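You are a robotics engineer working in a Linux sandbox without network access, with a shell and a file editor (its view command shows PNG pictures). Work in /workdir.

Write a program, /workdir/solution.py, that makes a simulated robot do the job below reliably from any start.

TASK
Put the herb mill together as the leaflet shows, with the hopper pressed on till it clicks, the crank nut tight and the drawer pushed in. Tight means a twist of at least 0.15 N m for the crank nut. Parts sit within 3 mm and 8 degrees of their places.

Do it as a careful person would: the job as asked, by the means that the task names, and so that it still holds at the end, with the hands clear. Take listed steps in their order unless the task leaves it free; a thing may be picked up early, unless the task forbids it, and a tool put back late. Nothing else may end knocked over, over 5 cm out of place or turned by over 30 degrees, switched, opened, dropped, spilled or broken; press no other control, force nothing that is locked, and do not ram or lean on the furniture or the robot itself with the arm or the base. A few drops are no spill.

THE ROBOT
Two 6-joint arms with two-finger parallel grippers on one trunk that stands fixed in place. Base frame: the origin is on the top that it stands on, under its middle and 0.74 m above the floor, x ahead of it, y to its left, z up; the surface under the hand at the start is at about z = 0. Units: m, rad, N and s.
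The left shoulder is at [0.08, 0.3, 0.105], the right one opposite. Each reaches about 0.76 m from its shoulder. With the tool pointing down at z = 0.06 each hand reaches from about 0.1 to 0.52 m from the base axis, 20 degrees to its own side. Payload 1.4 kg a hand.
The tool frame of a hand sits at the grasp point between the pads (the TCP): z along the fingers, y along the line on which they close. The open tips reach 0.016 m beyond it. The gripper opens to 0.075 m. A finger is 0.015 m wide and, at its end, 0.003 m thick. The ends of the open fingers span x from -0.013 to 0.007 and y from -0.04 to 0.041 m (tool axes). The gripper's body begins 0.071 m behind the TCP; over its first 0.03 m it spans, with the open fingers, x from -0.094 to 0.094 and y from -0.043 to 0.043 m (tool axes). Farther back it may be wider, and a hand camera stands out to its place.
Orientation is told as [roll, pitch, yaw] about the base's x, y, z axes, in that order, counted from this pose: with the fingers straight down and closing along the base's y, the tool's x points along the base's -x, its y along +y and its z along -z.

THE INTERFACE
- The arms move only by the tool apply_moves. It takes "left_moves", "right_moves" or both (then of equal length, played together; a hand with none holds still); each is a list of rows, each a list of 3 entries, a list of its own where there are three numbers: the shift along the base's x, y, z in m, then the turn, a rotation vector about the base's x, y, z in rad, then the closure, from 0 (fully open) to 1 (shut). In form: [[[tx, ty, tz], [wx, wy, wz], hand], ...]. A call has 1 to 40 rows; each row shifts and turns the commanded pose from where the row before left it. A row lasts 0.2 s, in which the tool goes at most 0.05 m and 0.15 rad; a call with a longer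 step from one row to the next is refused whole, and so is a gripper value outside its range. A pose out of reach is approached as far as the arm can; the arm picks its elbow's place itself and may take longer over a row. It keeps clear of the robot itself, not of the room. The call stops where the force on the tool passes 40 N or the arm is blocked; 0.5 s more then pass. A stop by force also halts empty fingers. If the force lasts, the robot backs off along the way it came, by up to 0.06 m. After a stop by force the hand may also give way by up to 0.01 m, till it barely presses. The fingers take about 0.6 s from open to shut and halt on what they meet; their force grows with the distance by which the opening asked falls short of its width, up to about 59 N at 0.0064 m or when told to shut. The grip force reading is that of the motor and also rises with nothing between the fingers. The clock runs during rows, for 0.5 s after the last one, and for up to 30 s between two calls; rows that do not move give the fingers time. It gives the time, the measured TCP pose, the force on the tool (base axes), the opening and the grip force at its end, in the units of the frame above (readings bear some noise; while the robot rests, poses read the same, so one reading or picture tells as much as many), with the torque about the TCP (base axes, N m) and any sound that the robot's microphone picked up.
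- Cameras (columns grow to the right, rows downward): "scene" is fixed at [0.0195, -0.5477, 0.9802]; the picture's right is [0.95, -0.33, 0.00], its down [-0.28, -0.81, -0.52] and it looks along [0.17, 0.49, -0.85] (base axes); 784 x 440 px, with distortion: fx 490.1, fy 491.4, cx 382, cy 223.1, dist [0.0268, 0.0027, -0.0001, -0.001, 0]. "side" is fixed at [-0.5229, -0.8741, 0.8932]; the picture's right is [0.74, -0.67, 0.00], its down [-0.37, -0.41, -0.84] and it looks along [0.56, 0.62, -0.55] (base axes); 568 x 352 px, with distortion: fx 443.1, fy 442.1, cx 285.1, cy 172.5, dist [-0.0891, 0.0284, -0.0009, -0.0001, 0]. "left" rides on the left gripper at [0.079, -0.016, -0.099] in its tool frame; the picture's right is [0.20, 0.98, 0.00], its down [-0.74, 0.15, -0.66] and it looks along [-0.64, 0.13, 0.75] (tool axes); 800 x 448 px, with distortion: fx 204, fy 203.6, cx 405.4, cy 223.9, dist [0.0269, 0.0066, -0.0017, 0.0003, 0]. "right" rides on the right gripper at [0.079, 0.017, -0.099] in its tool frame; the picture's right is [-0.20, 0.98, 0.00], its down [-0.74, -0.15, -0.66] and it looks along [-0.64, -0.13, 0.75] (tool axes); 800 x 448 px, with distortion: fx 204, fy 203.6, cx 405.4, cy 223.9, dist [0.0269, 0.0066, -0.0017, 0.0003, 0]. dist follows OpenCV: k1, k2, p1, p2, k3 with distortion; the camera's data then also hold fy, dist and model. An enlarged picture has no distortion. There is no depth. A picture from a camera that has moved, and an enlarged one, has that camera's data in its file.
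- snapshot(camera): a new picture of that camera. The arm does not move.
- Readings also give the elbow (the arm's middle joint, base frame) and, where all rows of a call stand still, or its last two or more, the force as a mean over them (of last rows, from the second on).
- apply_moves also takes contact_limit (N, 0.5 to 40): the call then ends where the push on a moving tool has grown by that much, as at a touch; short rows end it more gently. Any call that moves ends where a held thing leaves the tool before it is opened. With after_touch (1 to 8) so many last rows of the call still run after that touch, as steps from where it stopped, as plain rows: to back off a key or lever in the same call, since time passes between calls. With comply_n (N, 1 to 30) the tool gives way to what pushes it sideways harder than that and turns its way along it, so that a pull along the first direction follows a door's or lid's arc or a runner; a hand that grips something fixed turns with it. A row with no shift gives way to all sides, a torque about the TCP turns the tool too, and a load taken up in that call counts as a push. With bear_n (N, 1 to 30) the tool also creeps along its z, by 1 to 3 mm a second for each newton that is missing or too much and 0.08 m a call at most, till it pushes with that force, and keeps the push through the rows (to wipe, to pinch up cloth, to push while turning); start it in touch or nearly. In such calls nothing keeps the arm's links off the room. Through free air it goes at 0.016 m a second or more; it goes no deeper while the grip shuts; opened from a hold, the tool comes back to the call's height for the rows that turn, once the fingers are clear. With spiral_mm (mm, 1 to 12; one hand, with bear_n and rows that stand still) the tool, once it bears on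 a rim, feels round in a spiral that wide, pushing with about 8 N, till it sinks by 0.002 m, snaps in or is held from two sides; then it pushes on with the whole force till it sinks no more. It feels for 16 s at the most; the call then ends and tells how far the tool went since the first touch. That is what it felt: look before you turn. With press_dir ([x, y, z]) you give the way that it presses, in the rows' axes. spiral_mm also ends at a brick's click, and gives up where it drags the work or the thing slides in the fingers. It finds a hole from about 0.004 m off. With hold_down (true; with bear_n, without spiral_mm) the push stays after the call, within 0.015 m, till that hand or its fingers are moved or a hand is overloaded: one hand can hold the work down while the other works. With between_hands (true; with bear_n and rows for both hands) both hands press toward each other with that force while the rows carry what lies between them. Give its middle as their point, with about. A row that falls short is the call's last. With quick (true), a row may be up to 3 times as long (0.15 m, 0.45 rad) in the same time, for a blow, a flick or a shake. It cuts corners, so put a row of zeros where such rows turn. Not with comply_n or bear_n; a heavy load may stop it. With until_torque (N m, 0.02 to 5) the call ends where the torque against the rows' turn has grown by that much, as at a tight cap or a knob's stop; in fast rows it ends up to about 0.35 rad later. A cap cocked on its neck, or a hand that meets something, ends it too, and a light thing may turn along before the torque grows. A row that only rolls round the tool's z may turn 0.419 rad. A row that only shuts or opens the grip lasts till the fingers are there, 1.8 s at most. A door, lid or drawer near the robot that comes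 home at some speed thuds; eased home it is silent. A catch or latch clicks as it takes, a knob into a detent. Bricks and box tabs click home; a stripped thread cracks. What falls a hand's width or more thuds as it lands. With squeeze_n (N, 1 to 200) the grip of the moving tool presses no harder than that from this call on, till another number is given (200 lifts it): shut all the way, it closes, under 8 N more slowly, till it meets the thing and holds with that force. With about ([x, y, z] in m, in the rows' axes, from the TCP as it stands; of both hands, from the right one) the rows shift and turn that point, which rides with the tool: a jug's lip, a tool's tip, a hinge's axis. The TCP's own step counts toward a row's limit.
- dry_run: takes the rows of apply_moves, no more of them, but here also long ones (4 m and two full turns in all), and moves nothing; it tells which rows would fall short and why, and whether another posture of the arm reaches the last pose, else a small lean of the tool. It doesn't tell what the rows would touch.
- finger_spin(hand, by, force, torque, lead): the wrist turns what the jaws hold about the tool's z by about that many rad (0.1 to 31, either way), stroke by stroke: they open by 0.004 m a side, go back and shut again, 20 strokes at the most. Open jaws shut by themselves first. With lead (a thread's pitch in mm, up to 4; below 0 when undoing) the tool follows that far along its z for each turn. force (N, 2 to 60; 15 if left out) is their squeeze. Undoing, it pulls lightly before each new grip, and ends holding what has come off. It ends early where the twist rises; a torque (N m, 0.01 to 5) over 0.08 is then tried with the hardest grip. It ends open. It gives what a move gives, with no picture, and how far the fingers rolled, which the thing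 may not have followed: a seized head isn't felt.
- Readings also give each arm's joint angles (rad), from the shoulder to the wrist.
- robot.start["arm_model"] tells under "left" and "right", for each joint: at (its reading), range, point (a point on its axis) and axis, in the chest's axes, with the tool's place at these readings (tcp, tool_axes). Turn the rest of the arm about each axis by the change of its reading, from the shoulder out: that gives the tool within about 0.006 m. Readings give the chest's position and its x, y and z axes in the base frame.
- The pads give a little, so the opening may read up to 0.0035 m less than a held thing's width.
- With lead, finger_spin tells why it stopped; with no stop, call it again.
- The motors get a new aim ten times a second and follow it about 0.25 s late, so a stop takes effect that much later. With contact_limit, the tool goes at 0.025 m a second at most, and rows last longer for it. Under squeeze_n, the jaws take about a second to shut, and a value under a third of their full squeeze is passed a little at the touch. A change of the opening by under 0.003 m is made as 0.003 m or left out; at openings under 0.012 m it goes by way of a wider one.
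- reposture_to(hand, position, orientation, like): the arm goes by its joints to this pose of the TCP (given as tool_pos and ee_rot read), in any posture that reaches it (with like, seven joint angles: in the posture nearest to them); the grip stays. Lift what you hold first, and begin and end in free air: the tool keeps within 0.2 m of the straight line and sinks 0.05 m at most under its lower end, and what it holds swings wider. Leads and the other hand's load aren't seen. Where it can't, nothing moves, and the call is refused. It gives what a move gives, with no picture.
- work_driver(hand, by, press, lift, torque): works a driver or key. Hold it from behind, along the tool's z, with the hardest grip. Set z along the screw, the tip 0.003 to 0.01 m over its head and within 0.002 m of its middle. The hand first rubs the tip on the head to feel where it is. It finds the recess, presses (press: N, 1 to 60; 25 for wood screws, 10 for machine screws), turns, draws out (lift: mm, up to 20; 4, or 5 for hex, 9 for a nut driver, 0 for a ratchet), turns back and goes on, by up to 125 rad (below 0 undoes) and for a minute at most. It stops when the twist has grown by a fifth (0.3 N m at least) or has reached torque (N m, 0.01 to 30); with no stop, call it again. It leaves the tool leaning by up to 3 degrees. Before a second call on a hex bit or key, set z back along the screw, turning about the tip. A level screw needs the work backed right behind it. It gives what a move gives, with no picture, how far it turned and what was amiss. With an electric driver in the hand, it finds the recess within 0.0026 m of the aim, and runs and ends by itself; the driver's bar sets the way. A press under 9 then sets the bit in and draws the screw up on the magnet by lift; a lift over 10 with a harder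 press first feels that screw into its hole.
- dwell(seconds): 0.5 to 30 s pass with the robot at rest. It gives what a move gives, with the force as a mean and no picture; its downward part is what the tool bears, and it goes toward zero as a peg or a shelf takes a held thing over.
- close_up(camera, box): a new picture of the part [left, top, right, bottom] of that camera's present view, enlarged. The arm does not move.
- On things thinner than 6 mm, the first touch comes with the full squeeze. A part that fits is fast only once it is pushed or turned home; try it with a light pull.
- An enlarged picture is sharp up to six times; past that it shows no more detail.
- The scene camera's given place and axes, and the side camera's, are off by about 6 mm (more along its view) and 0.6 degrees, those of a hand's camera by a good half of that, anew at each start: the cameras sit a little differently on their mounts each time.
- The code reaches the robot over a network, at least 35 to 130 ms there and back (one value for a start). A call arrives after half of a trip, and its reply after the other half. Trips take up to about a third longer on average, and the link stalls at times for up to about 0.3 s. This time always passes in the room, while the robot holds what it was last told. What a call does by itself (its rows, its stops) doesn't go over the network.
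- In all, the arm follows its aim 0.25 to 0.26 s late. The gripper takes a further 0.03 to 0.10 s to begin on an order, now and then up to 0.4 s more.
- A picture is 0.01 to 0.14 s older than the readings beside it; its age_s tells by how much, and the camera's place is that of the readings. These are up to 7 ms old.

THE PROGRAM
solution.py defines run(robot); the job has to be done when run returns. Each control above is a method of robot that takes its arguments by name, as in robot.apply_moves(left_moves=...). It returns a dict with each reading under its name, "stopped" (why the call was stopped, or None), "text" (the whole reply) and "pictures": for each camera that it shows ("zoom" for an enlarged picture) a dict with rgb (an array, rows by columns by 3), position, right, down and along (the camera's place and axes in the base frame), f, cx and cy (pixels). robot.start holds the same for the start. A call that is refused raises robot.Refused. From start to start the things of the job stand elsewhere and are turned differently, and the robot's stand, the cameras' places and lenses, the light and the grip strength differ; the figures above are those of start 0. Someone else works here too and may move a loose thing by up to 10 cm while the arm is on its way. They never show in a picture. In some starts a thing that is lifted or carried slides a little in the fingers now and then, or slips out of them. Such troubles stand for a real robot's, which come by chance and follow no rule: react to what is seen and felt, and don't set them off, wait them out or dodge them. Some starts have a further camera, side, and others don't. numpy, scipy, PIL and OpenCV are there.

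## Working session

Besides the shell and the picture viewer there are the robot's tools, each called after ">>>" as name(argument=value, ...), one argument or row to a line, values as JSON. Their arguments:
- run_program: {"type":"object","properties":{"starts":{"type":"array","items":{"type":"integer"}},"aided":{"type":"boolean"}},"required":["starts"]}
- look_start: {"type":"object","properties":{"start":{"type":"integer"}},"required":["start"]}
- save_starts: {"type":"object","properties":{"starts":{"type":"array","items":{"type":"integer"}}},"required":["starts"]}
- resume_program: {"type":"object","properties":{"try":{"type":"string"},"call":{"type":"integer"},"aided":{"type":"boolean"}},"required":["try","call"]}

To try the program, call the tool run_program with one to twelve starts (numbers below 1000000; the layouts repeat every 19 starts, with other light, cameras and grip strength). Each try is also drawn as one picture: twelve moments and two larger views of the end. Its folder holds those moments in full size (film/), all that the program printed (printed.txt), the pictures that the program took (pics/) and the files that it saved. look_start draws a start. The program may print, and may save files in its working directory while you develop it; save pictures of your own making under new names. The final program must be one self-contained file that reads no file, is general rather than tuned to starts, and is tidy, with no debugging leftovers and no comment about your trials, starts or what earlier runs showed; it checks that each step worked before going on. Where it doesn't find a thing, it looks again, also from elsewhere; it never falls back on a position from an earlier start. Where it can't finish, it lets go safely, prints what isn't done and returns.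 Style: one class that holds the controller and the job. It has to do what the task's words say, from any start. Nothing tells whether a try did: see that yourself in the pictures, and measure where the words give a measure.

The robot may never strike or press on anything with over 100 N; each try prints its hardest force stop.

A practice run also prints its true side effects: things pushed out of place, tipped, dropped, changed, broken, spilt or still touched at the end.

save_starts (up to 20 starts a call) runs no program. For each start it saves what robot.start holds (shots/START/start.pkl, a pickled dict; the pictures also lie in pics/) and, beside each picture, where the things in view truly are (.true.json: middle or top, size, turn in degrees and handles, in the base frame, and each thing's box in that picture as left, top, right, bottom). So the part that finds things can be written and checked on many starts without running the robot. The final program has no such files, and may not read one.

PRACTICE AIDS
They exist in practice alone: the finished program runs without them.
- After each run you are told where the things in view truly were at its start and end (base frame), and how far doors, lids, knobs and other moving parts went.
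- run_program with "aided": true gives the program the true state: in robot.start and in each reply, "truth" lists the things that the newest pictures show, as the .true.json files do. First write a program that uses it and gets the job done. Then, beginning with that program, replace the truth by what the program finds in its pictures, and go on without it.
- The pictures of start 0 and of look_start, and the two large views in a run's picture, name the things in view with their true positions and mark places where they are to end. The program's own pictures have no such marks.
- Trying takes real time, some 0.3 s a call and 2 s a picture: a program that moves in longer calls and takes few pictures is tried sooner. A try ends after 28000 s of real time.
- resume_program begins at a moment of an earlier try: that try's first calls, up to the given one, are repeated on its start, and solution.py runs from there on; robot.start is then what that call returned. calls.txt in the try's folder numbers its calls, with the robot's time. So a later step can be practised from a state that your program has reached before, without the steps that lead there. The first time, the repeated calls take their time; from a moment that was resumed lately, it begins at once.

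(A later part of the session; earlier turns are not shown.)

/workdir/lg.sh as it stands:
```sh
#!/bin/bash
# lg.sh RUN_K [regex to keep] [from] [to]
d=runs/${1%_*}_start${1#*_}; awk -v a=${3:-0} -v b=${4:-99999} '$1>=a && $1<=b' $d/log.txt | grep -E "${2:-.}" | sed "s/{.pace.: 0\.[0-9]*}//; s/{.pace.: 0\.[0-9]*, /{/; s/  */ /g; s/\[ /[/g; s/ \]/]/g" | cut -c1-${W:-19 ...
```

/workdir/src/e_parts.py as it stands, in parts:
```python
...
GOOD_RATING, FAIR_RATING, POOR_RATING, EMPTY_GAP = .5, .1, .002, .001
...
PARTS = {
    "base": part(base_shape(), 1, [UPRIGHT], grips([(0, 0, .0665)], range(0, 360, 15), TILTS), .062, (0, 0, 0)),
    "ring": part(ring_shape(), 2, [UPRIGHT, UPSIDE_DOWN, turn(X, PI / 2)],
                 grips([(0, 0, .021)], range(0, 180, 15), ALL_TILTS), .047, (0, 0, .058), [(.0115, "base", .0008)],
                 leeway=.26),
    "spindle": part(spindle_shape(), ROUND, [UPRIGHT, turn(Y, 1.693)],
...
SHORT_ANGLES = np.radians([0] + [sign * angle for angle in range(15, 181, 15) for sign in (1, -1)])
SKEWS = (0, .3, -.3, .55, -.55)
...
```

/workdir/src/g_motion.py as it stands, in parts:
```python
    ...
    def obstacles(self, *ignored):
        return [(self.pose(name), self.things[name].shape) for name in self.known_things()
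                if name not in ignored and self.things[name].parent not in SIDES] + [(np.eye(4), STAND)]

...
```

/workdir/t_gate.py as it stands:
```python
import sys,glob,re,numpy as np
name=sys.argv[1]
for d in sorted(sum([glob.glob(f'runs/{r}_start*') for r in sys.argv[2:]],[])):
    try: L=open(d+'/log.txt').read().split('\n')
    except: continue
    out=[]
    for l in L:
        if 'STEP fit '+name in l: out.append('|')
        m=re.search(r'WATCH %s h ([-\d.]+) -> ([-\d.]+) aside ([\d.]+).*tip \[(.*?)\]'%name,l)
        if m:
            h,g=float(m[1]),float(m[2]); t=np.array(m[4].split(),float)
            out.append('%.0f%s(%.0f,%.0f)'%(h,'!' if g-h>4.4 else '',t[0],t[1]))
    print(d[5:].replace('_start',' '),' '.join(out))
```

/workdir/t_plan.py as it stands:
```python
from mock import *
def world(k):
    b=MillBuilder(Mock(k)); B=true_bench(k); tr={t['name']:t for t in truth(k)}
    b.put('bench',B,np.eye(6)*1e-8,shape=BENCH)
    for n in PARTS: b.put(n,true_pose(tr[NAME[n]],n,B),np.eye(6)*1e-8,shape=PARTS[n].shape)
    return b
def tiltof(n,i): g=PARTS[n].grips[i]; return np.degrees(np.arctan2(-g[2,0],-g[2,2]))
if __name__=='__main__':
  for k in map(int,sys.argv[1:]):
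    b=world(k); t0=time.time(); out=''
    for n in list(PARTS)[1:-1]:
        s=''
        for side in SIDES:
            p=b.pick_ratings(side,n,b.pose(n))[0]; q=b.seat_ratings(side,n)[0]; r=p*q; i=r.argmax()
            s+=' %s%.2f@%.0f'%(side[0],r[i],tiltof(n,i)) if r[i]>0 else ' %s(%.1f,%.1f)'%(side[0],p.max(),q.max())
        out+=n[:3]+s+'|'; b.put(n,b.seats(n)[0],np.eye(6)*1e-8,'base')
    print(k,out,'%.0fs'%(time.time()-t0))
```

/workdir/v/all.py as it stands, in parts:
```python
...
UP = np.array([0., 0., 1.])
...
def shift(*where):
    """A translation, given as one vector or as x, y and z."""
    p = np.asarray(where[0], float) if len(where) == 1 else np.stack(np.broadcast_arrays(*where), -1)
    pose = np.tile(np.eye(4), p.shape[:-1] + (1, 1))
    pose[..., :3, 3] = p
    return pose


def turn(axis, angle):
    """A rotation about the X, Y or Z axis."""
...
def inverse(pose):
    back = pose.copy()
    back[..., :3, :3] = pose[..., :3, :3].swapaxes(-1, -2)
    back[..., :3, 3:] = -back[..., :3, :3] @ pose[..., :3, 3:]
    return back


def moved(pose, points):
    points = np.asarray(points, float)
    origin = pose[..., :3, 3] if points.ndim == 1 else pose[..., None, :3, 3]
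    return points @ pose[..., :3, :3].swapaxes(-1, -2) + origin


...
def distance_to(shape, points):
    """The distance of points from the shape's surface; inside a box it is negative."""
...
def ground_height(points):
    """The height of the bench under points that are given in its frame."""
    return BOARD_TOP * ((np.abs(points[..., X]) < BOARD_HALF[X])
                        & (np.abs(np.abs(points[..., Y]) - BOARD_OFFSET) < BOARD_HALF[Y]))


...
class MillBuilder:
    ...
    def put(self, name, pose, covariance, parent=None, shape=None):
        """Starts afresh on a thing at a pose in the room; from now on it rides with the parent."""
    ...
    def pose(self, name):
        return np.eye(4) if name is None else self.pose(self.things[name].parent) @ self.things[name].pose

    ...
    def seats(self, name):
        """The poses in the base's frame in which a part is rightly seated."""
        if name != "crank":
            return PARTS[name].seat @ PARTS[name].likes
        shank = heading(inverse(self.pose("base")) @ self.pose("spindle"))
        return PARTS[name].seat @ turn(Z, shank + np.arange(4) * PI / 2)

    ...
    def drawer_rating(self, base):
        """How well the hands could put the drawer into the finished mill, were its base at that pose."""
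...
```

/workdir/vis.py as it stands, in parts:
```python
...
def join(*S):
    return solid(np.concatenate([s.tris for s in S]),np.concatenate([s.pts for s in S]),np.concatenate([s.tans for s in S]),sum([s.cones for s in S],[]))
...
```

```bash
cd /workdir; python3 t_gate.py bush 047 048 045 | cut -c1-330; python3 t_gate.py lid 047 048 | cut -c1-250
```

```text
045 57 | 77!(-2,1) 68(-2,1) 70(-3,1) 59(-2,1) 54(-3,1) 45(-3,1) 43(-3,1) 34(-2,0) 11(-1,0) 15(-1,0) 15(-1,0) 2(-1,0) -3(-1,0)
045 61 | 77!(0,0) 68(-0,1) 70(-0,1) 70(-0,2) 76(-0,2) 59(-1,2) 54(-1,2) 56!(-2,2) 63(-2,2) 69(-2,2) 45(-2,2) 43(-2,2) 34(-2,2) 11(-1,2) 13!(-1,2) 26!(-1,1) 40!(-1,1) 2!(-1,1) 1!(-1,1) 18!(-1,1) 30!(-1,1) 43!(-1,1) 53(-1,1) | 77!(-0,0) 68(-1,0) 70(-1,0) 59(-1,1) 54(-2,1) 45(-2,1) 43(-1,2) 45!(-1,5) 52(-0,4) 34(-2,4) 11(-1,4) 11(-
045 62 | | | 77(-0,0) 68(-0,0) 59(1,0) 54(1,0) 58!(1,0) 67(0,1) 73(0,1) 45(-1,1) 43(-0,1) 43(-0,1) 45(2,1) 51(2,1) 34(0,1) 11(0,1) 13(0,0) 13(0,0) 2(0,1) -3(0,1)
045 63 | 77!(-0,0) 68(-0,-0) 59(-1,-1) 54(-1,-1) 45(-1,-1) 43(-0,-1) 34(-1,-0) 11(-0,0) 16(-0,0) 20(-0,0) 23(-0,0) 2!(-0,0) 1!(-0,0) 13(-0,0) 2(-0,0) -3(-0,0)
045 64 | 77!(0,1) 68(0,2) 70(0,2) 70(1,2) 59(1,2) 54(1,2) 45(1,2) 43(1,2) 34!(2,2) 33!(6,3) 45(3,3) 47(1,3) 52(1,3) 52(1,3) 34(4,2) 33(3,4) 11(3,3) 13(2,3) 13(2,3) 2!(2,3) 1(2,3) -3(2,3)
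045 66 | 77!(1,1) 68(0,2) 59(0,2) 54(0,3) 45(0,3) 43(1,3) 34!(-3,4) 33!(-6,5) 46(-1,4) 48(-0,4) 52(-0,4) 52(0,4) 34(-0,4) 11(-0,3) 13(-0,3) 13(-0,3) 15(-0,3) 2(-0,3) -3!(-0,3)
045 69 | | 77!(-1,-0) 68(-1,-0) 70!(-1,0) 59(-1,1) 54(-2,1) 56!(-2,0) 64!(-2,0) 72(-2,0) 45(-2,-0) 43(-2,0) 45(-2,1) 50(-2,1) 50(-2,1) 34!(-3,4) 33(-4,1) 11(-3,1) 13(-3,1) 13(-3,1) 13(-3,1) 2(-3,1) -3(-3,1)
045 70 | 77!(2,-0) 68(2,-0) 68(2,-0) 59(3,-0) 54(4,-0) 45(3,-1) 43(3,-1) 43(3,-1) 34(3,-0) 11(2,0) 11(2,0) 2(2,0) -3(2,0)
047 77 | 77!(-1,-0) 68(-1,-1) 59(-1,-1) 54(-1,-1) 45(-1,-1) 43(-1,-1) 34(-1,-1) 11(-0,-0) 11(-0,-0) 14(0,-0) 14(0,-0) 2(0,-0) -3(0,-0)
047 78 | 77!(-0,0) 68(-0,0) 70(0,1) 59(0,1) 54(0,1) 56(0,1) 45(-1,1) 43(-1,1) 43(-1,1) 43(-2,-0) 45!(-0,2) 34!(4,3) 33!(6,3) 45(2,4) 47(-1,3) 49(-2,2) 51(-1,2) 34!(4,3) 33(0,3) 11(1,1) 13(1,1) 13(1,1) 2!(1,1) 1!(1,1) 13(1,1) 2(1,1) -3(1,1)
047 79 | 77!(-1,-2) 68(-1,-3) 70(-1,-3) 59(-1,-3) 54(-1,-4) 45(-1,-4) 43(-0,-4) 34(0,-4) 11(-0,-2) 15(-0,-2) 2(-0,-2) -3(-0,-2)
047 84 | 77!(1,-0) 68(1,-0) 70(2,-1) 70(2,-1) 70(2,-1) 59(2,-1) 54(2,-0) 56(2,-0) 45(1,-0) 43(1,-1) 43(2,-0) 43!(2,-0) 51(2,-0) 34!(4,-2) 33(5,1) 11(4,1) 11(4,1) 13(4,1) 15(4,1) 2(4,1) -3(4,1)
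047 86 | 77!(-0,-1) 68(-0,-1) 59(-1,-1) 54(-0,-1) 56(-0,-1) 45(-0,-1) 43(-0,-0) 43(-0,-1) 34(-1,-2) 11(-1,-0) 15(-1,0) 17(-1,0) 2(-1,0) -3(-1,0)
047 87 | 77!(-1,1) 68(-1,1) 68(-1,1) 59(0,1) 54(1,1) 54(2,1) 54(2,0) 59(2,0) 45(2,0) 43(2,1) 43(2,1) 34(2,1) 11(1,1) 11(1,1) 2(1,1) -3(1,1)
047 90 | 77!(1,0) 68(1,1) 68(1,1) 59(1,1) 54(1,1) 45(-0,1) 43(0,2) 34(1,3) 11(1,2) 16(1,2) 16(1,2) 2(1,2) -3(1,2)
047 91 | 77!(-0,2) 68(-0,2) 59(-0,2) 54(-1,3) 58(-0,2) 58(-0,3) 58(-0,3) 45(0,2) 43(0,2) 43(0,2) 34(1,2) 11!(0,2) 17(0,2) 2(0,2) -3(0,2)
047 92 | 77(-2,2) 68(-2,3) 70(-2,3) 70(-2,3) 70(-2,3) 59(-2,3) 54(-3,4) 54(-3,4) 56(-2,4) 62(-3,4) 45(-2,3) 43(-0,3) 45(-2,4) 47!(-3,4) 34(-2,4) 11(-3,2) 13(-3,2) 15(-3,2) 17(-3,2) 2!(-3,2) 1!(-3,2) 17(-3,2) 19(-3,2) 21!(-3,2) 28(-3,2) 2!(-3,2) 1(-3,2) -3!(-3,2)
047 93 | 77!(-0,1) 68(-0,1) 59(-0,2) 54(-0,2) 54(-0,2) 45(0,2) 43(0,2) 43(0,2) 43(-0,2) 43(-0,2) 34(0,2) 11(0,1) 11(0,1) 15(0,1) 15(0,1) 2(0,1) -3(0,1)
048 100 | 77!(1,-1) 68(3,-5) 70(-0,-0) 70(-0,-0) 59(0,0) 54(1,0) 56!(2,-0) 63(1,-1) 69(1,-1) 45(1,-0) 43(1,-1) 45!(3,-1) 51!(3,-1) 58(3,-1) 34!(9,-6) 33(9,-6) 11(9,-6) 11(8,-6) 11(8,-6) 13(8,-6) 2(8,-6) | | 77!(2,1) 68(3,1) 59(3,2) 54(3,2) 54(4,2) 45(3,2) 43(3,2) 46(4,2) 46(4,2) 46(4,3) 34(2,2) 11(2,0) 11(2,0) 11(2,0) 11(2,0) 2(
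048 101 
048 102 | | 77!(-2,0) 68(-2,-0) 70(-3,-1) 74(-3,-1) 74(-3,-1) 59(-4,-2) 54(-4,-2) 54(-4,-2) 54(-4,-2) 54(-4,-2) 45(-4,-2) 43(-4,-1) 34!(-6,-2) 33(-5,-2) 11(-4,-1) 11(-4,-1) 2(-4,-1) -3(-4,-1)
048 104 | 77!(-1,2) 68(3,5) 59(1,3) 54(0,4) 54(0,4) 45(0,4) 43(0,4) 43(0,5) 43(0,5) 34!(-0,5) 33!(-4,8) 45(-2,7) 47(-1,7) 47(1,5) 49(0,5) 34!(-4,5) 33(-4,4) 11(-4,3) 13(-4,3) 15(-4,3) 17(-4,3) 2!(-4,3) 1!(-4,3) 13(-4,3) 17(-4,3) 2(-3,3) -3(-3,3)
048 107 | 77!(-1,1) 68(-1,1) 68(-1,1) 59(-1,2) 54(-2,2) 56(-2,2) 60(-2,2) 60(-2,2) 45(-2,1) 43(-2,1) 43(-3,1) 43(-2,2) 45(-3,2) 34(-2,1) 11(-1,1) 13(-1,1) 15(-1,1) 17!(-1,1) 2!(-1,1) 1(-1,0) -3(-1,0)
048 108 
048 92 | 77!(-0,0) 68(-0,1) 70(-0,1) 59(-1,1) 54(-1,1) 54(-1,2) 54(-0,2) 54(-0,2) 45(-1,2) 43(-1,2) 43(-1,2) 34(-0,1) 11(0,-0) 2(0,-0) -3(0,-0)
048 94 | 77!(-0,3) 68(-0,3) 68(-0,3) 68!(-0,3) 75(-0,3) 59(-0,3) 54(-0,4) 45(-1,3) 43(-1,4) 43(-0,4) 34(-1,3) 11(-1,3) 2(-1,3) -3!(-1,3)
048 95 | 77!(-2,0) 68(-2,0) 68(-3,1) 68(-3,1) 72(-3,1) 59(-4,1) 54(-4,1) 45(-3,1) 43(-3,1) 46(-3,1) 34!(-5,6) 33!(-4,6) 45(-4,5) 45(-4,1) 47(-3,0) 34!(-3,4) 33(-4,5) 11(-3,5) 13(-3,5) 13(-3,5) 13(-3,5) 2!(-3,5) 1!(-3,4) 13(-3,4) 13(-3,4) 18(-3,4) 18(-3,4) 2!(-3,4) 1(-3,4) -3(-3,4)
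048 99 | 77!(-0,2) 68(-0,2) 68(-0,2) 68(-0,2) 68(-0,3) 59(-0,3) 54(-1,2) 45(-0,2) 43(-1,2) 34(-0,2) 11!(-0,1) 21(-0,1) 23(-0,1) 25(-0,1) 2(-0,1) -3(-0,1)
047 77 | 62!(-1,-2) 53(-2,-2) 53(-2,-2) 44(-2,-2) 39(-2,-3) 30(-2,-2) 27(-2,-2) 27(-1,-2) 18(-1,-2) -3(-1,-2)
047 78 | 62!(-3,0) 53(-3,-0) 44(-3,-0) 39(-4,-0) 39(-4,-0) 39(-4,-1) 39(-4,-0) 30(-3,-0) 27(-3,-1) 18(-3,-0) -3!(-2,-1)
047 79 | 62!(-2,-4) 53(-2,-4) 44(-2,-4) 39(-2,-4) 30(-2,-3) 27(-2,-3) 27(-2,-3) 27(-3,-4) 27(-3,-3) 18(-3,-4) -3!(-3,-4)
047 84 | 62!(0,3) 53(0,3) 53(0,4) 53(0,4) 44(0,4) 39(0,4) 39(0,4) 30(-0,6) 27(-0,7) 18(2,4) -3!(1,3)
047 86 | 62!(1,-2) 53(1,-2) 44(1,-2) 39(1,-2) 39(2,-3) 43(2,-3) 30(0,-2) 27(0,-2) 18(0,-3) -3!(0,-3)
047 87 | 62!(2,-1) 53(2,-2) 53(2,-2) 44(2,-2) 39(2,-2) 30(2,-1) 27(2,-0) 18(2,-0) -3!(3,0)
047 90 | 62!(-0,2) 53(-0,2) 53(-0,2) 44(-0,3) 39(-0,3) 30(-0,2) 27(-0,2) 18(-0,2) -3!(0,2)
047 91 | | 62!(0,4) 53(-0,4) 53(-0,4) 44(-0,4) 39(-0,4) 39(-1,4) 30(-1,4) 27(-1,4) 27(-1,4) 18(-1,4) -3!(-0,4)
047 92 | 62!(-3,2) 53(-3,2) 55(-3,2) 57(-3,2) 44(-3,2) 39(-4,2) 30(-3,2) 27(-3,2) 32(-3,2) 18(-3,2) -3!(-2,2)
047 93 | 62!(-3,-1) 53(-4,-1) 53(-4,-1) 44(-4,-1) 39(-4,-2) 30(-3,-2) 27(-3,-2) 18(-3,-2) -3!(-3,-2)
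048 100 | 62!(2,3) 53(2,3) 44(2,3) 39(2,4) 30(2,3) 27(2,3) 27(3,2) 27(3,2) 27(3,2) 18(3,2) -3!(4,2)
048 101 
048 102 | 62!(-0,-0) 53(0,0) 44(1,1) 39(1,1) 30(0,1) 27(0,1) 27(0,2) 29(0,2) 33(0,2) 18(-0,2) -3!(-0,2)
048 104 | 62!(2,-0) 53(2,-0) 55(2,-0) 55(2,-0) 44(3,-0) 39(3,-0) 41(3,-0) 44(3,-0) 49(3,-0) 30(3,-0) 27(3,0) 18(2,-0) -3!(3,-1)
048 107 | 62(-4,0) 53(-5,0) 44(-5,0) 39(-5,0) 30(-4,0) 27(-4,0) 18(-4,-0) -3!(-4,-1)
048 108 
048 92 | 62!(-2,3) 53(-2,3) 55(-2,3) 57(-2,3) 61(-2,3) 44(-2,3) 39(-2,3) 30(-2,3) 27(-2,3) 18(-2,3) -3!(-2,3)
048 94 | 62!(0,4) 53(0,4) 44(0,4) 39(0,4) 30(-0,3) 27(-0,3) 27(-0,4) 27(-0,4) 18(-0,2) -3!(-1,2)
048 95 | 62!(-4,0) 53(-4,0) 57(-4,0) 44(-5,0) 39(-5,-0) 30(-4,0) 27(-4,0) 27(-4,0) 27(-4,-0) 27(-4,-0) 18(-4,0) -3!(-4,1)
048 99 | 62!(-2,1) 53(-2,1) 44(-2,1) 39(-2,1) 39(-2,1) 39(-2,1) 39(-2,1) 30(-3,1) 27(-2,1) 18(-2,2) -3!(-2,2)
```

```bash
cd /workdir; W=260 ./lg.sh 048_100 'WATCH|drive|match' 261 331 | sed 's/ sd \[[^]]*\]//' | cut -c1-200 | grep -v 'match' ; grep -n "LAG\|BACKLASH\|DRIFT" src/a_geometry.py
```

```text
 261 398.8 drive right by [23.6 181.2 147.3] to [301.3 -2.3 205.6] err [-1.4 0.7 -3. -4.9 9.8 -1.1] dq [3.6 5.2 1.4 3.5 0.8 6.4] F [-1.5 -3. -4.6] Mz 0.09 
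 263 401.9 drive left by [126. -180.9 -96.5] to [372. 120.5 162.9] err [4.5 -2.2 1.4 1.3 -23.1 3.9] dq [-5.7 -0.5 -4.4 -18.4 -12. -6.6] F [-4.3 2. -2.4] Mz 0.09 
 266 401.9 WATCH bush h 77.0 -> 84.0 aside 4.3 off [-3.3 -2. 7. -1.3 18.5 -7.5] gap 23.5 tip [1.2 -0.6 161.2] yaw -26
 267 404.2 drive right by [3. 1.8 -16.1] to [302.9 0.1 186.7] err [-0.2 -0.3 -2.8 -0.5 0.9 1.6] dq [-0.6 -0.7 11.1 -9.4 -2. -1.1] F [1.1 0.9 2.8] Mz 0.0 {'free': True}
 269 404.2 WATCH bush h 68.0 -> 64.9 aside 5.3 off [-4.8 -1.7 -3.1 11.1 -3.2 -0.1] gap 23.5 tip [2.6 -5.4 158.9] yaw -27
 270 406.1 drive right by [4.9 2. 5.1] to [307.7 1.8 188.5] err [-1.7 1.8 0.2 -0.3 3. 10.5] dq [3.7 2.4 -4.2 3.7 -6.7 -2.6] F [-3.3 -2.5 -2.8] Mz -0.04 {'free': np.False_}
 272 406.1 WATCH bush h 70.0 -> 69.9 aside 6.9 off [4.3 5.2 -0.1 6. 3.8 3.4] gap 23.5 tip [-0.2 -0.2 159.8] yaw -26
 273 407.9 drive right by [-4.4 -5. 0.1] to [302.1 -1.9 189.2] err [-1.1 -1.3 -0.7 -5.9 0.1 2.] dq [1.2 -3.5 3. 5.1 1.6 -3.4] F [3.1 1.9 1.1] Mz 0.02 {'free': np.True_}
 275 407.9 WATCH bush h 70.0 -> 68.1 aside 1.5 off [-1.1 -0.7 -1.9 -7.5 3.4 -1.3] gap 23.5 tip [-0.3 -0.3 159.8] yaw -26
 276 409.8 drive right by [1.1 0.5 -9.2] to [302.3 -2.2 178.2] err [-4.2 -2.7 -3.6 -6.7 16.7 5.4] dq [-0.5 -7.2 10.2 12.6 -10.3 2.9] F [1.7 4.4 1.7] Mz -0.06 {'free': False}
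 278 409.8 WATCH bush h 59.0 -> 56.4 aside 3.9 off [-2.9 -1.9 -2.6 -1.4 16.8 6.6] gap 23.5 tip [0.5 0.5 160.] yaw -26
 279 411.5 drive right by [2.6 1.8 -2.5] to [301.3 -1.8 173.] err [-1.2 -3. -4.4 -10.6 6.8 0.8] dq [-2.7 -2.6 11.7 3.3 -2. -3.4] F [0.3 -0.9 2.1] Mz 0.01 {'free': False}
 281 411.5 WATCH bush h 54.0 -> 49.7 aside 3.0 off [-1.2 -2.3 -4.3 -15.2 10.9 -0.2] gap 23.5 tip [1.3 0.1 160.2] yaw -26
 282 413.6 drive right by [1. 2. 6.2] to [301.5 -1.1 175.1] err [2.3 0.1 4.6 6.4 -7.6 -3.7] dq [-4. -1.3 -10.9 2.4 1.1 -1.7] F [0.1 0.2 -2.7] Mz -0.01 {'free': np.False_}
 284 413.6 WATCH bush h 56.0 -> 60.9 aside 3.0 off [2.3 1.5 4.9 8.2 -6.1 -3.] gap 23.5 tip [1.5 -0.4 160.3] yaw -26
 285 415.1 drive right by [-2.2 -1.3 2.1] to [301.6 -1. 182.1] err [1.3 1.3 3.8 13.8 -13.3 2.3] dq [-0.9 -6.5 2.3 -15. -1.2 -3.2] F [0.1 -0.3 -3.4] Mz -0.03 {'free': np.False_}
 287 415.1 WATCH bush h 62.9 -> 67.0 aside 3.3 off [1.3 2.6 4.1 16.1 -13.1 -0.3] gap 23.5 tip [1.1 -0.7 160.3] yaw -26
 288 417.0 drive right by [-1.1 -2.2 2.2] to [302.1 -1.2 188.3] err [-0.1 2.7 0.2 1.4 -1.9 4.6] dq [4.7 6.2 -4.2 -4.4 0.5 -0.3] F [-2.3 -2.4 -3.8] Mz -0.05 {'free': np.True_}
 290 417.0 WATCH bush h 69.0 -> 69.8 aside 3.7 off [0.3 3.5 0.8 5.5 -3.6 3.6] gap 23.5 tip [1. -0.8 160.3] yaw -26
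 291 418.9 drive right by [-0.1 -3.7 -24.8] to [302.3 -1.4 164.3] err [-2.6 -2.3 -3.6 -11.8 12.5 2.5] dq [0. -0.8 4.4 13.4 -3.6 0.1] F [2.1 3.6 2.2] Mz -0.07 {'free': False}
 293 418.9 WATCH bush h 45.0 -> 42.7 aside 2.4 off [-1.6 -1. -2.3 -21.6 17.2 4.1] gap 23.5 tip [1.1 -0.4 160.4] yaw -26
 294 420.9 drive right by [1.2 0.5 -0.3] to [301.9 -1.3 161.8] err [-0.9 -2.1 -2.2 -8.4 7.5 -5.2] dq [-0.6 -0.3 1.7 10. 3.1 3.2] F [0.8 3.5 1.9] Mz 0.06 {'free': False}
 296 420.9 WATCH bush h 42.7 -> 41.0 aside 1.3 off [-0.3 -1. -1.7 -10.5 3.2 -4.5] gap 23.5 tip [0.7 -0.9 160.6] yaw -26
 297 422.8 drive right by [0.3 0.7 3.6] to [302.2 -1.6 163.8] err [0.4 2. 4. 12.1 0.1 2.8] dq [-1.4 -0.3 -9.7 0.7 -7.9 3.5] F [-1.1 0.3 -2.4] Mz -0.03 {'free': np.False_}
 299 422.8 WATCH bush h 44.7 -> 49.4 aside 2.3 off [0.6 2. 4.7 9.2 4.1 5.4] gap 23.5 tip [3. -0.9 160.6] yaw -26
 300 424.5 drive right by [-0.7 -1.6 2.] to [301.9 0.3 170.5] err [1.6 1.3 5.2 9.4 -15. -1.9] dq [1.9 -4.5 -6. -6.2 6.7 -2.3] F [1.5 -0.8 -2.1] Mz 0.06 {'free': np.False_}
 302 424.5 WATCH bush h 51.4 -> 56.5 aside 3.8 off [1.9 2.7 5.1 17.3 -16.1 -4.1] gap 23.5 tip [2.7 -0.8 160.7] yaw -26
 303 426.4 drive right by [-1.5 -2.2 2.2] to [302.1 0.5 177.7] err [0. 1.4 0.3 5.2 2.6 4.1] dq [-1. 2.4 -1.8 -3.1 -7.3 1.] F [-2.8 -2.1 -2.7] Mz -0.05 {'free': np.False_}
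 305 426.4 WATCH bush h 58.5 -> 59.3 aside 2.9 off [0.1 2.6 0.8 12.5 -0.3 3.1] gap 23.5 tip [2.6 -0.7 160.7] yaw -26
 306 429.0 drive right by [-0.1 -2.7 -25.5] to [302.2 0.2 152.9] err [2.2 0.5 3.3 10.7 -10.6 -5.7] dq [-2.2 -3.8 -0.2 -10.8 4. 1.] F [-0.5 0.6 3.2] Mz -0.01 {'free': False}
 308 429.0 WATCH bush h 33.7 -> 38.9 aside 4.6 off [0.7 -4.3 5.2 2. -15. -1.9] gap 23.5 tip [8.7 -5.9 161.7] yaw -26
 309 435.8 drive right by [-0.5 4.3 -6.1] to [305.3 6. 151.5] err [-0.3 -1.2 -2.4 -7.8 5. 1.] dq [-1.8 2.7 1.4 5.1 -1.7 -2.6] F [-2.4 -3.5 -2.9] Mz -0.01 {'free': False}
 311 435.8 WATCH bush h 32.7 -> 30.7 aside 0.7 off [-0.1 0.4 -2. -14.5 6.2 3.] gap 23.5 tip [8.9 -5.8 161.9] yaw -27
 312 438.5 drive right by [-3.6 -9.5 -19.7] to [300.9 -3.6 129.9] err [-1.9 -0. -0.7 -2.4 3.6 5.5] dq [2.7 -2. 1.8 4.3 -3.1 -0.8] F [2.4 3.5 1.6] Mz -0.08 {'free': False}
 314 438.5 WATCH bush h 10.7 -> 10.6 aside 3.8 off [-0.1 -3.7 -0.1 0.9 -3.5 2.8] gap 23.5 tip [8.8 -6.2 161.9] yaw -27
 315 440.3 drive right by [0.2 3.7 0.1] to [301. 0.7 129.8] err [0.4 -1.8 -1.6 -4. -1.5 -1.8] dq [-2.5 -1.8 6.8 -2.9 1.7 -3.3] F [-1.1 -4.1 -3.3] Mz 0.1 {'free': np.False_}
 317 440.3 WATCH bush h 10.7 -> 9.7 aside 2.4 off [0.6 2.1 -1. -8.4 4.4 -4.1] gap 23.5 tip [8.4 -6.5 162.3] yaw -27
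 318 442.3 drive right by [-0.7 -2.3 0.9] to [300.9 -0.7 129.9] err [-1.4 -1.7 -3.6 -10. 7.3 1.1] dq [0.1 1.8 5.1 5.6 -0.6 -1.1] F [2.1 3.3 0.6] Mz -0.07 {'free': np.False_}
 320 442.3 WATCH bush h 10.7 -> 7.6 aside 2.0 off [-1.8 -0.4 -3.1 1.3 6.7 -0.3] gap 23.5 tip [8.3 -6.5 162.3] yaw -27
 321 444.2 drive right by [1.6 0.4 5.1] to [301.1 -0.7 132.4] err [1.6 1.1 2.9 11. -6.5 -6.] dq [-0.7 -2. -1.7 -8.8 3.2 4.7] F [0.9 0.6 -3.] Mz -0.05 {'free': np.False_}
 323 444.2 WATCH bush h 12.7 -> 16.2 aside 3.5 off [2.2 2.3 3.5 12.5 0.3 -7.7] gap 23.5 tip [8.2 -6.4 162.3] yaw -27
 324 446.9 drive right by [-2.1 -2. -14.4] to [301.1 -0.4 121.3] err [-0.4 0.6 0.1 2. -3.3 -6.5] dq [5.5 -1. 2.9 -5.1 10.4 6.3] F [-0.2 0.3 1.9] Mz -0.02 {'free': False}
 326 446.9 WATCH bush h 1.7 -> 2.9 aside 3.1 off [-0.5 2.9 1.2 5.2 1.8 -4.6] gap 23.5 tip [8.2 -6.4 162.3] yaw -27
 327 448.6 drive right by [0.5 -2.7 -5.9] to [301. -0.5 116.5] err [-0.4 1.6 2.2 6.9 1.4 8.3] dq [-1.1 -1.3 -5.1 1.8 -10.7 -1.4] F [1. 1.4 1.6] Mz -0.07 {'free': False}
136:LAG, LOAD_LAG = np.array([.007, .019, .015, .015, .014, .013]), np.array([0, .07, .06, 0, 0, 0])
137:BACKLASH = np.array([-.003, -.001, -.001, -.002, -.004, -.0035])
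138:DRIFT = .004
```

```bash
cd /workdir; for d in runs/04[0-8]_start*; do [ -f $d/log.txt ] || continue; grep -n "left the tool" $d/log.txt | grep REPLY | while IFS=: read n rest; do nm=$(head -$n $d/log.txt | grep "STEP" | tail -1 | awk '{print $4,$5}'); dr=$(sed -n "$((n+1))p" $d/log.txt | sed 's/  */ /g; s/\[ /[/g' | cut -d' ' -f3-30 | sed 's/ dq.*//' | cut -c1-130); nx=$(tail -n +$n $d/log.txt | grep -m1 "IDENT.*-> [a-z]" | sed 's/  */ /g; s/\[ /[/g' | cut -d' ' -f5-13); echo "${d#runs/} $nm $(echo $rest | grep -o 'row [0-9]*') $dr || $nx"; done; done
```

```text
043_start41 fit ring row 7 279.3 drive left by [0. -0. 30.] to [101.7 110.2 60.4] err [0.2 -1.2 -0.6 -2.2 -0.9 -3.6] || ['ring'] [93.9 114.8 -0. ] -> ring [3.2 1.5
043_start41 fit lid row 7 657.0 drive left by [-0. 0. 30.] to [184.3 63. 66.4] err [-2.2 2.2 -2.9 13.5 6.2 -1.5] || ['lid'] [187.2 66.9 -0. ] -> lid [1.8 0.4
045_start62 fit bush row 12 421.1 drive right by [130.9 -71.1 9.2] to [267.2 -175.1 57.8] err [-8.7 20.3 130.3 2177.2 -692.8 -1697.9] || ['bush'] [310.8 -83.5 -0. ] -> bush [12.7 1.8
045_start69 fit bush row 6 344.9 drive right by [-37.7 -167.5 15.5] to [309. -230. 61.2] err [1.4 -0.9 2.5 -11.2 -25.3 14.4] || ['bush'] [316.8 -221.7 8. ] -> bush [1.6 -0.1
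047_start77 fit ring row 8 184.7 drive right by [188.5 -51.9 67.3] to [368.6 -126.4 122. ] err [-55.8 12.1 6. -42.9 -72.8 -82.6] || ['ring'] [272. -90.7 -0. ] -> ring ? ring+1:226/0.67
047_start79 fit drawer row 6 1109.5 drive left by [1.4 -4. -21.9] to [278.1 -10.6 44.9] err [-0.5 -0.1 11. -7. 0.8 -3.7] || 
047_start90 tighten_nut  row 1 711.9 fingers right 0.0 -> 10.9 N 0.1 || ['drawer'] [169.8 103. -0. ] -> drawer ? drawer+1:325/0.83
047_start91 tighten_nut  row 15 991.2 drive right by [-8.2 0.5 -4. ] to [308.5 35.2 164.4] err [-0.7 -2.6 -0.6 1.9 -0.4 286.6] || 
047_start93 fit ring row 7 198.1 drive left by [0. 0. 30.] to [232.7 51.2 61. ] err [-1.1 0.1 -0.6 2.7 9.7 -0.6] || ['ring'] [224.6 59.6 -0. ] -> ring ? ring+1:274/0.77
048_start100 fit bush row 7 507.8 drive right by [0. -0. 30.] to [144. -11.7 53.8] err [-0.8 -1.5 -1.9 -10.4 4.4 4.4] || ['bush'] [128.5 -1.1 -0. ] -> bush ? bush+0:88/0.51
048_start100 fit nut row 6 912.2 drive left by [102. 190.7 155.3] to [301.8 10. 203.6] err [-90.4 -134.3 -61. 80.9 -81.8 -327.5] || ['nut'] [256.6 -106.9 -0.1] -> nut ? nut-1:98/0.47 nut+1:70/0.50
048_start101 fit hopper row 10 299.8 drive left by [-189.9 -403.5 162.4] to [387.6 15.8 247.1] err [169.3 268.2 -47.7 -188.2 -130.7 493.3] || 
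048_start108 fit hopper row 20 321.5 drive left by [-136.9 -298.6 -59.7] to [263.4 -86.6 103. ] err [64.7 71.5 34.5 20.3 -24. 161.2] || ['base'] [387.5 230.1 -0. ] -> base ? base+1:158/0.48
```

```bash
cd /workdir; cat build.py; cat ed.py; sed -n 100,201p src/a_geometry.py; cat t_plan2.py
```

```text
import sys,glob
src=''.join(open(f).read() for f in sorted(glob.glob('/workdir/src/*.py')))
if len(sys.argv)>1:
    src+=open('/workdir/dev_tail.py').read()+'\n'+open(sys.argv[1]).read()
open('/workdir/solution.py','w').write(src); compile(src,'solution.py','exec'); print(len(src.split('\n')),'lines')
def sub(f,a,b,n=1):
    f='/workdir/'+(f if '.' in f else [g for g in __import__('glob').glob('src/*.py',root_dir='/workdir') if g.startswith('src/'+f)][0])
    s=open(f).read(); assert a in s,(f,a); open(f,'w').write(s.replace(a,b,n))
def between(f,a,b,new):
    f='/workdir/'+(f if '.' in f else [g for g in __import__('glob').glob('src/*.py',root_dir='/workdir') if g.startswith('src/'+f)][0])
    s=open(f).read(); i=s.index(a); j=s.index(b,i) if b else len(s); open(f,'w').write(s[:i]+new+s[j:])


def heading(pose):
    return np.arctan2(pose[..., 1, 0], pose[..., 0, 0])


def wrapped(angle, period=2 * PI):
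    return (angle + period / 2) % period - period / 2


def every(*choices):
    """All combinations of the choices, one flat array for each."""
    return [grid.ravel() for grid in np.meshgrid(*choices, indexing="ij")]


def best_of(ratings, poses):
    """The best rating along the first axis, and the pose that has it."""
    return ratings.max(0), poses[ratings.argmax(0), np.arange(ratings.shape[1])]


def thinned(count, most):
    return np.linspace(0, count - 1, min(count, most)).astype(int)


# ---------------------------------------------------------------- the arm

SIDES = ("left", "right")
OTHER = {"left": "right", "right": "left"}
FEET = {"left": shift(.06, .3, 0), "right": shift(.06, -.3, 0)}
SHOULDER = np.array([.02, 0, .1052])
UPPER_ARM, FOREARM, ELBOW_CRANK, WRIST = .264, .245, .06, .0739
WRIST_TO_TCP = np.array([.044, 0, .1664])
JOINT_AXES = (Z, Y, Y, Y, X, Z)
JOINT_RANGE = np.array([[-2.5, -1.536, .5, -1.536, -1.536, -2.06], [2.5, 2.06, 3.054, 1.536, 1.536, 2.06]])
FINGERS_DOWN = turn(Y, PI)
FULL_GAP = .075
LAG, LOAD_LAG = np.array([.007, .019, .015, .015, .014, .013]), np.array([0, .07, .06, 0, 0, 0])
BACKLASH = np.array([-.003, -.001, -.001, -.002, -.004, -.0035])
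DRIFT = .004
STIFFNESS = np.array([80, 80, 80, 10, 10, 10])


def arm_frames(joints):
    """The frames of the six joints and of the tool, from the arm's foot."""
    links = ([0, 0, 0], SHOULDER, [0, 0, UPPER_ARM], [-ELBOW_CRANK, 0, FOREARM], [0, 0, WRIST], [0, 0, 0])
    frames = [np.eye(4)]
    for i, link in enumerate(links):
        frames.append(frames[-1] @ shift(link) @ turn(JOINT_AXES[i], joints[..., i]))
    return frames[1:] + [frames[-1] @ shift(WRIST_TO_TCP)]


def arm_joints(tool):
    """The joints for a tool pose. Out of reach, the elbow comes out below its range."""
    wrist = moved(tool, -WRIST_TO_TCP)
    swing = np.arctan2(wrist[..., Y], wrist[..., X])
    axes = turn(Z, -swing) @ tool
    pitch = np.arctan2(axes[..., X, Z], axes[..., Z, Z]) % (2 * PI)
    out = np.hypot(wrist[..., X], wrist[..., Y]) - SHOULDER[X] - WRIST * np.sin(pitch)
    up = wrist[..., Z] - SHOULDER[Z] - WRIST * np.cos(pitch)
    fore = np.hypot(FOREARM, ELBOW_CRANK)
    cosine = (out ** 2 + up ** 2 - UPPER_ARM ** 2 - fore ** 2) / (2 * UPPER_ARM * fore)
    bend = np.arccos(np.clip(cosine, -1, 1))
    shoulder = np.arctan2(out, up) - np.arctan2(fore * np.sin(bend), UPPER_ARM + fore * np.cos(bend))
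    elbow = bend + np.arctan2(ELBOW_CRANK, FOREARM)
    return np.stack([swing, shoulder, elbow, pitch - shoulder - elbow, -np.arcsin(np.clip(axes[..., Y, Z], -1, 1)),
                     np.arctan2(axes[..., Y, X], axes[..., Y, Y])], -1)


def joint_room(joints):
    return np.minimum(joints - JOINT_RANGE[0], JOINT_RANGE[1] - joints).min(-1)


def joint_twists(frames):
    """The tool's twist for a turn of each joint, as columns."""
    axes = np.array([frame[:3, axis] for frame, axis in zip(frames, JOINT_AXES)])
    arms = np.array([frames[-1][:3, 3] - frame[:3, 3] for frame in frames[:6]])
    return np.vstack([np.cross(axes, arms).T, axes.T])


def effort(joints, force):
    """How far beyond its joints an arm has to aim to press with a force, without turning the hand."""
    return joint_twists(arm_frames(joints))[:3].T @ force / STIFFNESS


def overhang(joints):
    """How far the hand hangs out beyond each joint, about its mean; the links sag in proportion."""
    pitch = np.cumsum(joints[..., 1:4], -1)
    links = np.sin(pitch) * [UPPER_ARM, FOREARM, .15] - [.08, .22, .04]
    out = np.zeros(joints.shape)
    out[..., 1:4] = np.cumsum(links[..., ::-1], -1)[..., ::-1]
    return out


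def rows_between(a, b, pace):
    """Twists that take the tool from joints a to joints b, each within that share of a row's limits."""
    def steps(count):
        poses = arm_frames(np.linspace(a, b, count + 1))[-1]
        return twist_between(poses[:-1], poses[1:])

    rough = steps(6)
    longest = max(norm(rough[:, :3], axis=1).max() / .05, norm(rough[:, 3:], axis=1).max() / .15)
    return steps(int(6 * longest / pace) + 1)
from t_plan import *
for k in map(int,sys.argv[1:]):
    b=world(k); t0=time.time(); out=''
    rs=[(a,b.drawer_rating(b.pose('base')@turn(Z,a))) for a in SHORT_ANGLES[:13]]
    a=next((a for a,r in rs if r>GOOD_RATING),0); out+='yaw %d r0 %.2f turn %d |'%(np.degrees(heading(b.pose('base'))),rs[0][1],np.degrees(a)); b.put('base',b.pose('base')@turn(Z,a),np.eye(6)*1e-8)
    for n in list(PARTS)[1:]:
        s=''
        try:
          for _ in range(4):
            skew,(side,tool,lay)=next(((k,p) for k in SKEWS if (p:=b.plan(n,k))),(0,[None]*3)); assert side; s+=' skew%.1f'%skew if skew else ''; g=inverse(b.pose(n))@tool; s+=' %s%.0f'%(side[0],np.degrees(np.arccos(-tool[2,2])))
            if lay is None: break
            lay=lay[0]; s+='>(%.2f,%.2f)z%+.0f'%(*lay[0][:2,3],lay[0][2,2]); b.put(n,lay[0],np.eye(6)*1e-8)
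        except AssertionError as e: s+=' FAIL'
        out+=n[:3]+s+'|'; b.put(n,b.pose('base')@b.seats(n)[0],np.eye(6)*1e-8,'base')
    print(k,out,'%.0fs'%(time.time()-t0),flush=True)
```

```bash
cd /workdir; cat core.py t_plan.py; nproc; free -g | head -2; cat > t_drop.py <<'E'
from t_plan import *
from multiprocessing import Pool
def job(a):
    k,n,ri,seed=a
    rng=np.random.default_rng(seed); b=world(k)
    rs=[(a,b.drawer_rating(b.pose('base')@turn(Z,a))) for a in SHORT_ANGLES[:13]]
    a=next((a for a,r in rs if r>GOOD_RATING),0); b.put('base',b.pose('base')@turn(Z,a),np.eye(6)*1e-8)
    for m in list(PARTS)[1:list(PARTS).index(n)]: b.put(m,b.pose('base')@b.seats(m)[0],np.eye(6)*1e-8,'base')
    p0=b.pose(n)[:3,3]*[1,1,0]
    for _ in range(100):
        p=p0+np.r_[rng.normal(size=2)*.05,0]
        P=shift(p)@turn(Z,rng.uniform(0,6.3))@PARTS[n].rests[ri]
        hull=moved(P,PARTS[n].hull); g=ground_height(moved(inverse(b.pose('bench')),hull))
        if np.ptp(g): continue
        P=shift(0,0,g[0])@P; hull=moved(P,PARTS[n].hull)+.002*UP
        if min(distance_to(s,moved(inverse(q),hull)).min() for q,s in b.obstacles(n))>0: break
    b.put(n,P,np.eye(6)*1e-8); s=''; t0=time.time()
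    for _ in range(5):
        skew,plan=next(((k,p) for k in SKEWS[:3] if (p:=b.plan(n,k))),(0,None))
        if not plan: s+=' FAIL'; break
        side,tool,lay=plan; s+=' skew%.1f'%skew if skew else ''; s+=' %s%.0f'%(side[0],np.degrees(np.arccos(-tool[2,2])))
        if lay is None: break
        lay=lay[0]; s+='>z%+.0f'%lay[0][2,2]; b.put(n,lay[0],np.eye(6)*1e-8)
    else: s+=' LOOP'
    return n,ri,'%d(%.2f,%.2f)%s'%(k,*p[:2],s)
if __name__=='__main__':
    names=sys.argv[2:]; N=int(sys.argv[1])
    jobs=[(k*5%19,n,ri,k) for n in names for ri in range(len(PARTS[n].rests)) for k in range(N)]
    out={}
    for n,ri,s in Pool(int(os.cpu_count())).map(job,jobs,1): out.setdefault((n,ri),[]).append(s)
    for key,v in out.items(): print(key,'fails %d/%d:'%(sum('FAIL' in s or 'LOOP' in s for s in v),len(v)),' | '.join(v))
E
sed -i 's/^from t_plan import \*/from t_plan import *\nimport os/' t_drop.py; time python3 t_drop.py 4 nut hopper lid
```

```text
import glob,os,json,pickle,time,sys
exec(compile(''.join(open(f).read() for f in sorted(glob.glob('/workdir/src/*.py'))),'/workdir/v/all.py','exec'))
open('/workdir/v/all.py','w').write(''.join(open(f).read() for f in sorted(glob.glob('/workdir/src/*.py'))))
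np.set_printoptions(precision=4,suppress=True,linewidth=170)
def load(f):
    p=json.load(open(f[:-4]+'.json')); p['rgb']=cv2.imread(f)[...,::-1].copy(); return p
def camT(p):
    T=shift(p['position']); T[:3,:3]=Rotation.from_matrix(np.array([p['right'],p['down'],p['along']]).T).as_matrix(); return T
def runpics(run):
    d=sorted(glob.glob('/workdir/runs/'+run+'*'))[0]
    return sorted([f for f in glob.glob(f'{d}/pics/*.png') if not os.path.basename(f).startswith('000')],key=lambda f:int(os.path.basename(f).split('_')[0]))
def grid(ims,cols,name='v/a.png',w=None):
    if w: ims=[cv2.resize(i,(w,int(w*.56)),interpolation=cv2.INTER_AREA) for i in ims]
    ims=list(ims)
    while len(ims)%cols: ims.append(ims[0]*0)
    cv2.imwrite(name,np.vstack([np.hstack(ims[i:i+cols]) for i in range(0,len(ims),cols)]))
def truth(k):
    out=[]
    for f in glob.glob(f'/workdir/shots/{k%19}/pics/000_*.true.json'):
        for t in json.load(open(f))['things']:
            if not any(t['name']==o['name'] and t['centre']==o['centre'] for o in out): out.append(t)
    return out
def drawfit(v,fits,text=''):
    im=v.rgb[...,::-1].copy()
    for fit in fits:
        if fit is None: continue
        for u in pixels(v,moved(fit.pose,fit.marks.points)): cv2.circle(im,tuple(int(round(a*16)) for a in np.clip(u,-99,9999)),18,(255,255,0) if fit.score>.3 else (255,0,255),-1,cv2.LINE_AA,4)
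    cv2.putText(im,text,(4,24),0,.8,(0,255,255),2); return im
NOCOVER=np.zeros((0,3,3))
from mock import *
def world(k):
    b=MillBuilder(Mock(k)); B=true_bench(k); tr={t['name']:t for t in truth(k)}
    b.put('bench',B,np.eye(6)*1e-8,shape=BENCH)
    for n in PARTS: b.put(n,true_pose(tr[NAME[n]],n,B),np.eye(6)*1e-8,shape=PARTS[n].shape)
    return b
def tiltof(n,i): g=PARTS[n].grips[i]; return np.degrees(np.arctan2(-g[2,0],-g[2,2]))
if __name__=='__main__':
  for k in map(int,sys.argv[1:]):
    b=world(k); t0=time.time(); out=''
    for n in list(PARTS)[1:-1]:
        s=''
        for side in SIDES:
            p=b.pick_ratings(side,n,b.pose(n))[0]; q=b.seat_ratings(side,n)[0]; r=p*q; i=r.argmax()
            s+=' %s%.2f@%.0f'%(side[0],r[i],tiltof(n,i)) if r[i]>0 else ' %s(%.1f,%.1f)'%(side[0],p.max(),q.max())
        out+=n[:3]+s+'|'; b.put(n,b.seats(n)[0],np.eye(6)*1e-8,'base')
    print(k,out,'%.0fs'%(time.time()-t0))
2
               total        used        free      shared  buff/cache   available
Mem:               3           0           3           0           0           3multiprocessing.pool.RemoteTraceback: 
"""
Traceback (most recent call last):
  File "/workdir/t_drop.py", line 26, in job
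    return n,ri,'%d(%.2f,%.2f)%s'%(k,*p[:2],s)
                ~~~~~~~~~~~~~~~~~^~~~~~~~~~~~~
TypeError: must be real number, not str
"""

The above exception was the direct cause of the following exception:

Traceback (most recent call last):
  File "/workdir/t_drop.py", line 31, in <module>
    for n,ri,s in Pool(int(os.cpu_count())).map(job,jobs,1): out.setdefault((n,ri),[]).append(s)
                  ~~~~~~~~~~~~~~~~~~~~~~~~~~~~~^^^^^^^^^^^^
TypeError: must be real number, not str

real	1m0.811s
user	1m57.362s
sys	0m1.052s
```

```bash
cd /workdir; sed -i 's/skew,plan=next(((k,p) for k in SKEWS\[:3\] if (p:=b.plan(n,k)))/skew,plan=next(((k,pl) for k in SKEWS[:3] if (pl:=b.plan(n,k)))/' t_drop.py; time python3 t_drop.py 4 nut hopper lid
```

```text
('nut', 0) fails 0/4: 0(0.30,-0.42) r30 | 5(0.21,-0.15) l30 | 10(0.33,-0.30) r23 | 15(0.47,-0.42) r30
('nut', 1) fails 0/4: 0(0.30,-0.42) r30>z+0 l23 | 5(0.21,-0.15) r30>z+0 r8 | 10(0.33,-0.30) r30>z+0 l15 | 15(0.47,-0.42) r30>z+0 r0
('nut', 2) fails 0/4: 0(0.30,-0.42) r8 | 5(0.21,-0.15) r0 | 10(0.33,-0.30) r15 | 15(0.47,-0.42) r15
('hopper', 0) fails 0/4: 0(0.26,0.21) r30 | 5(0.42,0.29) l30 | 10(0.40,0.35) l38 | 15(0.33,0.41) l30
('hopper', 1) fails 4/4: 0(0.26,0.21) FAIL | 5(0.42,0.29) FAIL | 10(0.44,0.18) FAIL | 15(0.33,0.41) FAIL
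('hopper', 2) fails 0/4: 0(0.26,0.21) l17 | 5(0.42,0.29) r62 | 10(0.40,0.35) l32 | 15(0.33,0.41) l35
('lid', 0) fails 0/4: 0(0.38,-0.38) r30 | 5(0.38,-0.20) r30 | 10(0.44,-0.32) r23 | 15(0.45,-0.26) r30
('lid', 1) fails 4/4: 0(0.38,-0.38) FAIL | 5(0.38,-0.20) FAIL | 10(0.44,-0.32) FAIL | 15(0.45,-0.26) FAIL
real	1m0.514s
user	1m58.225s
sys	0m0.751s
```

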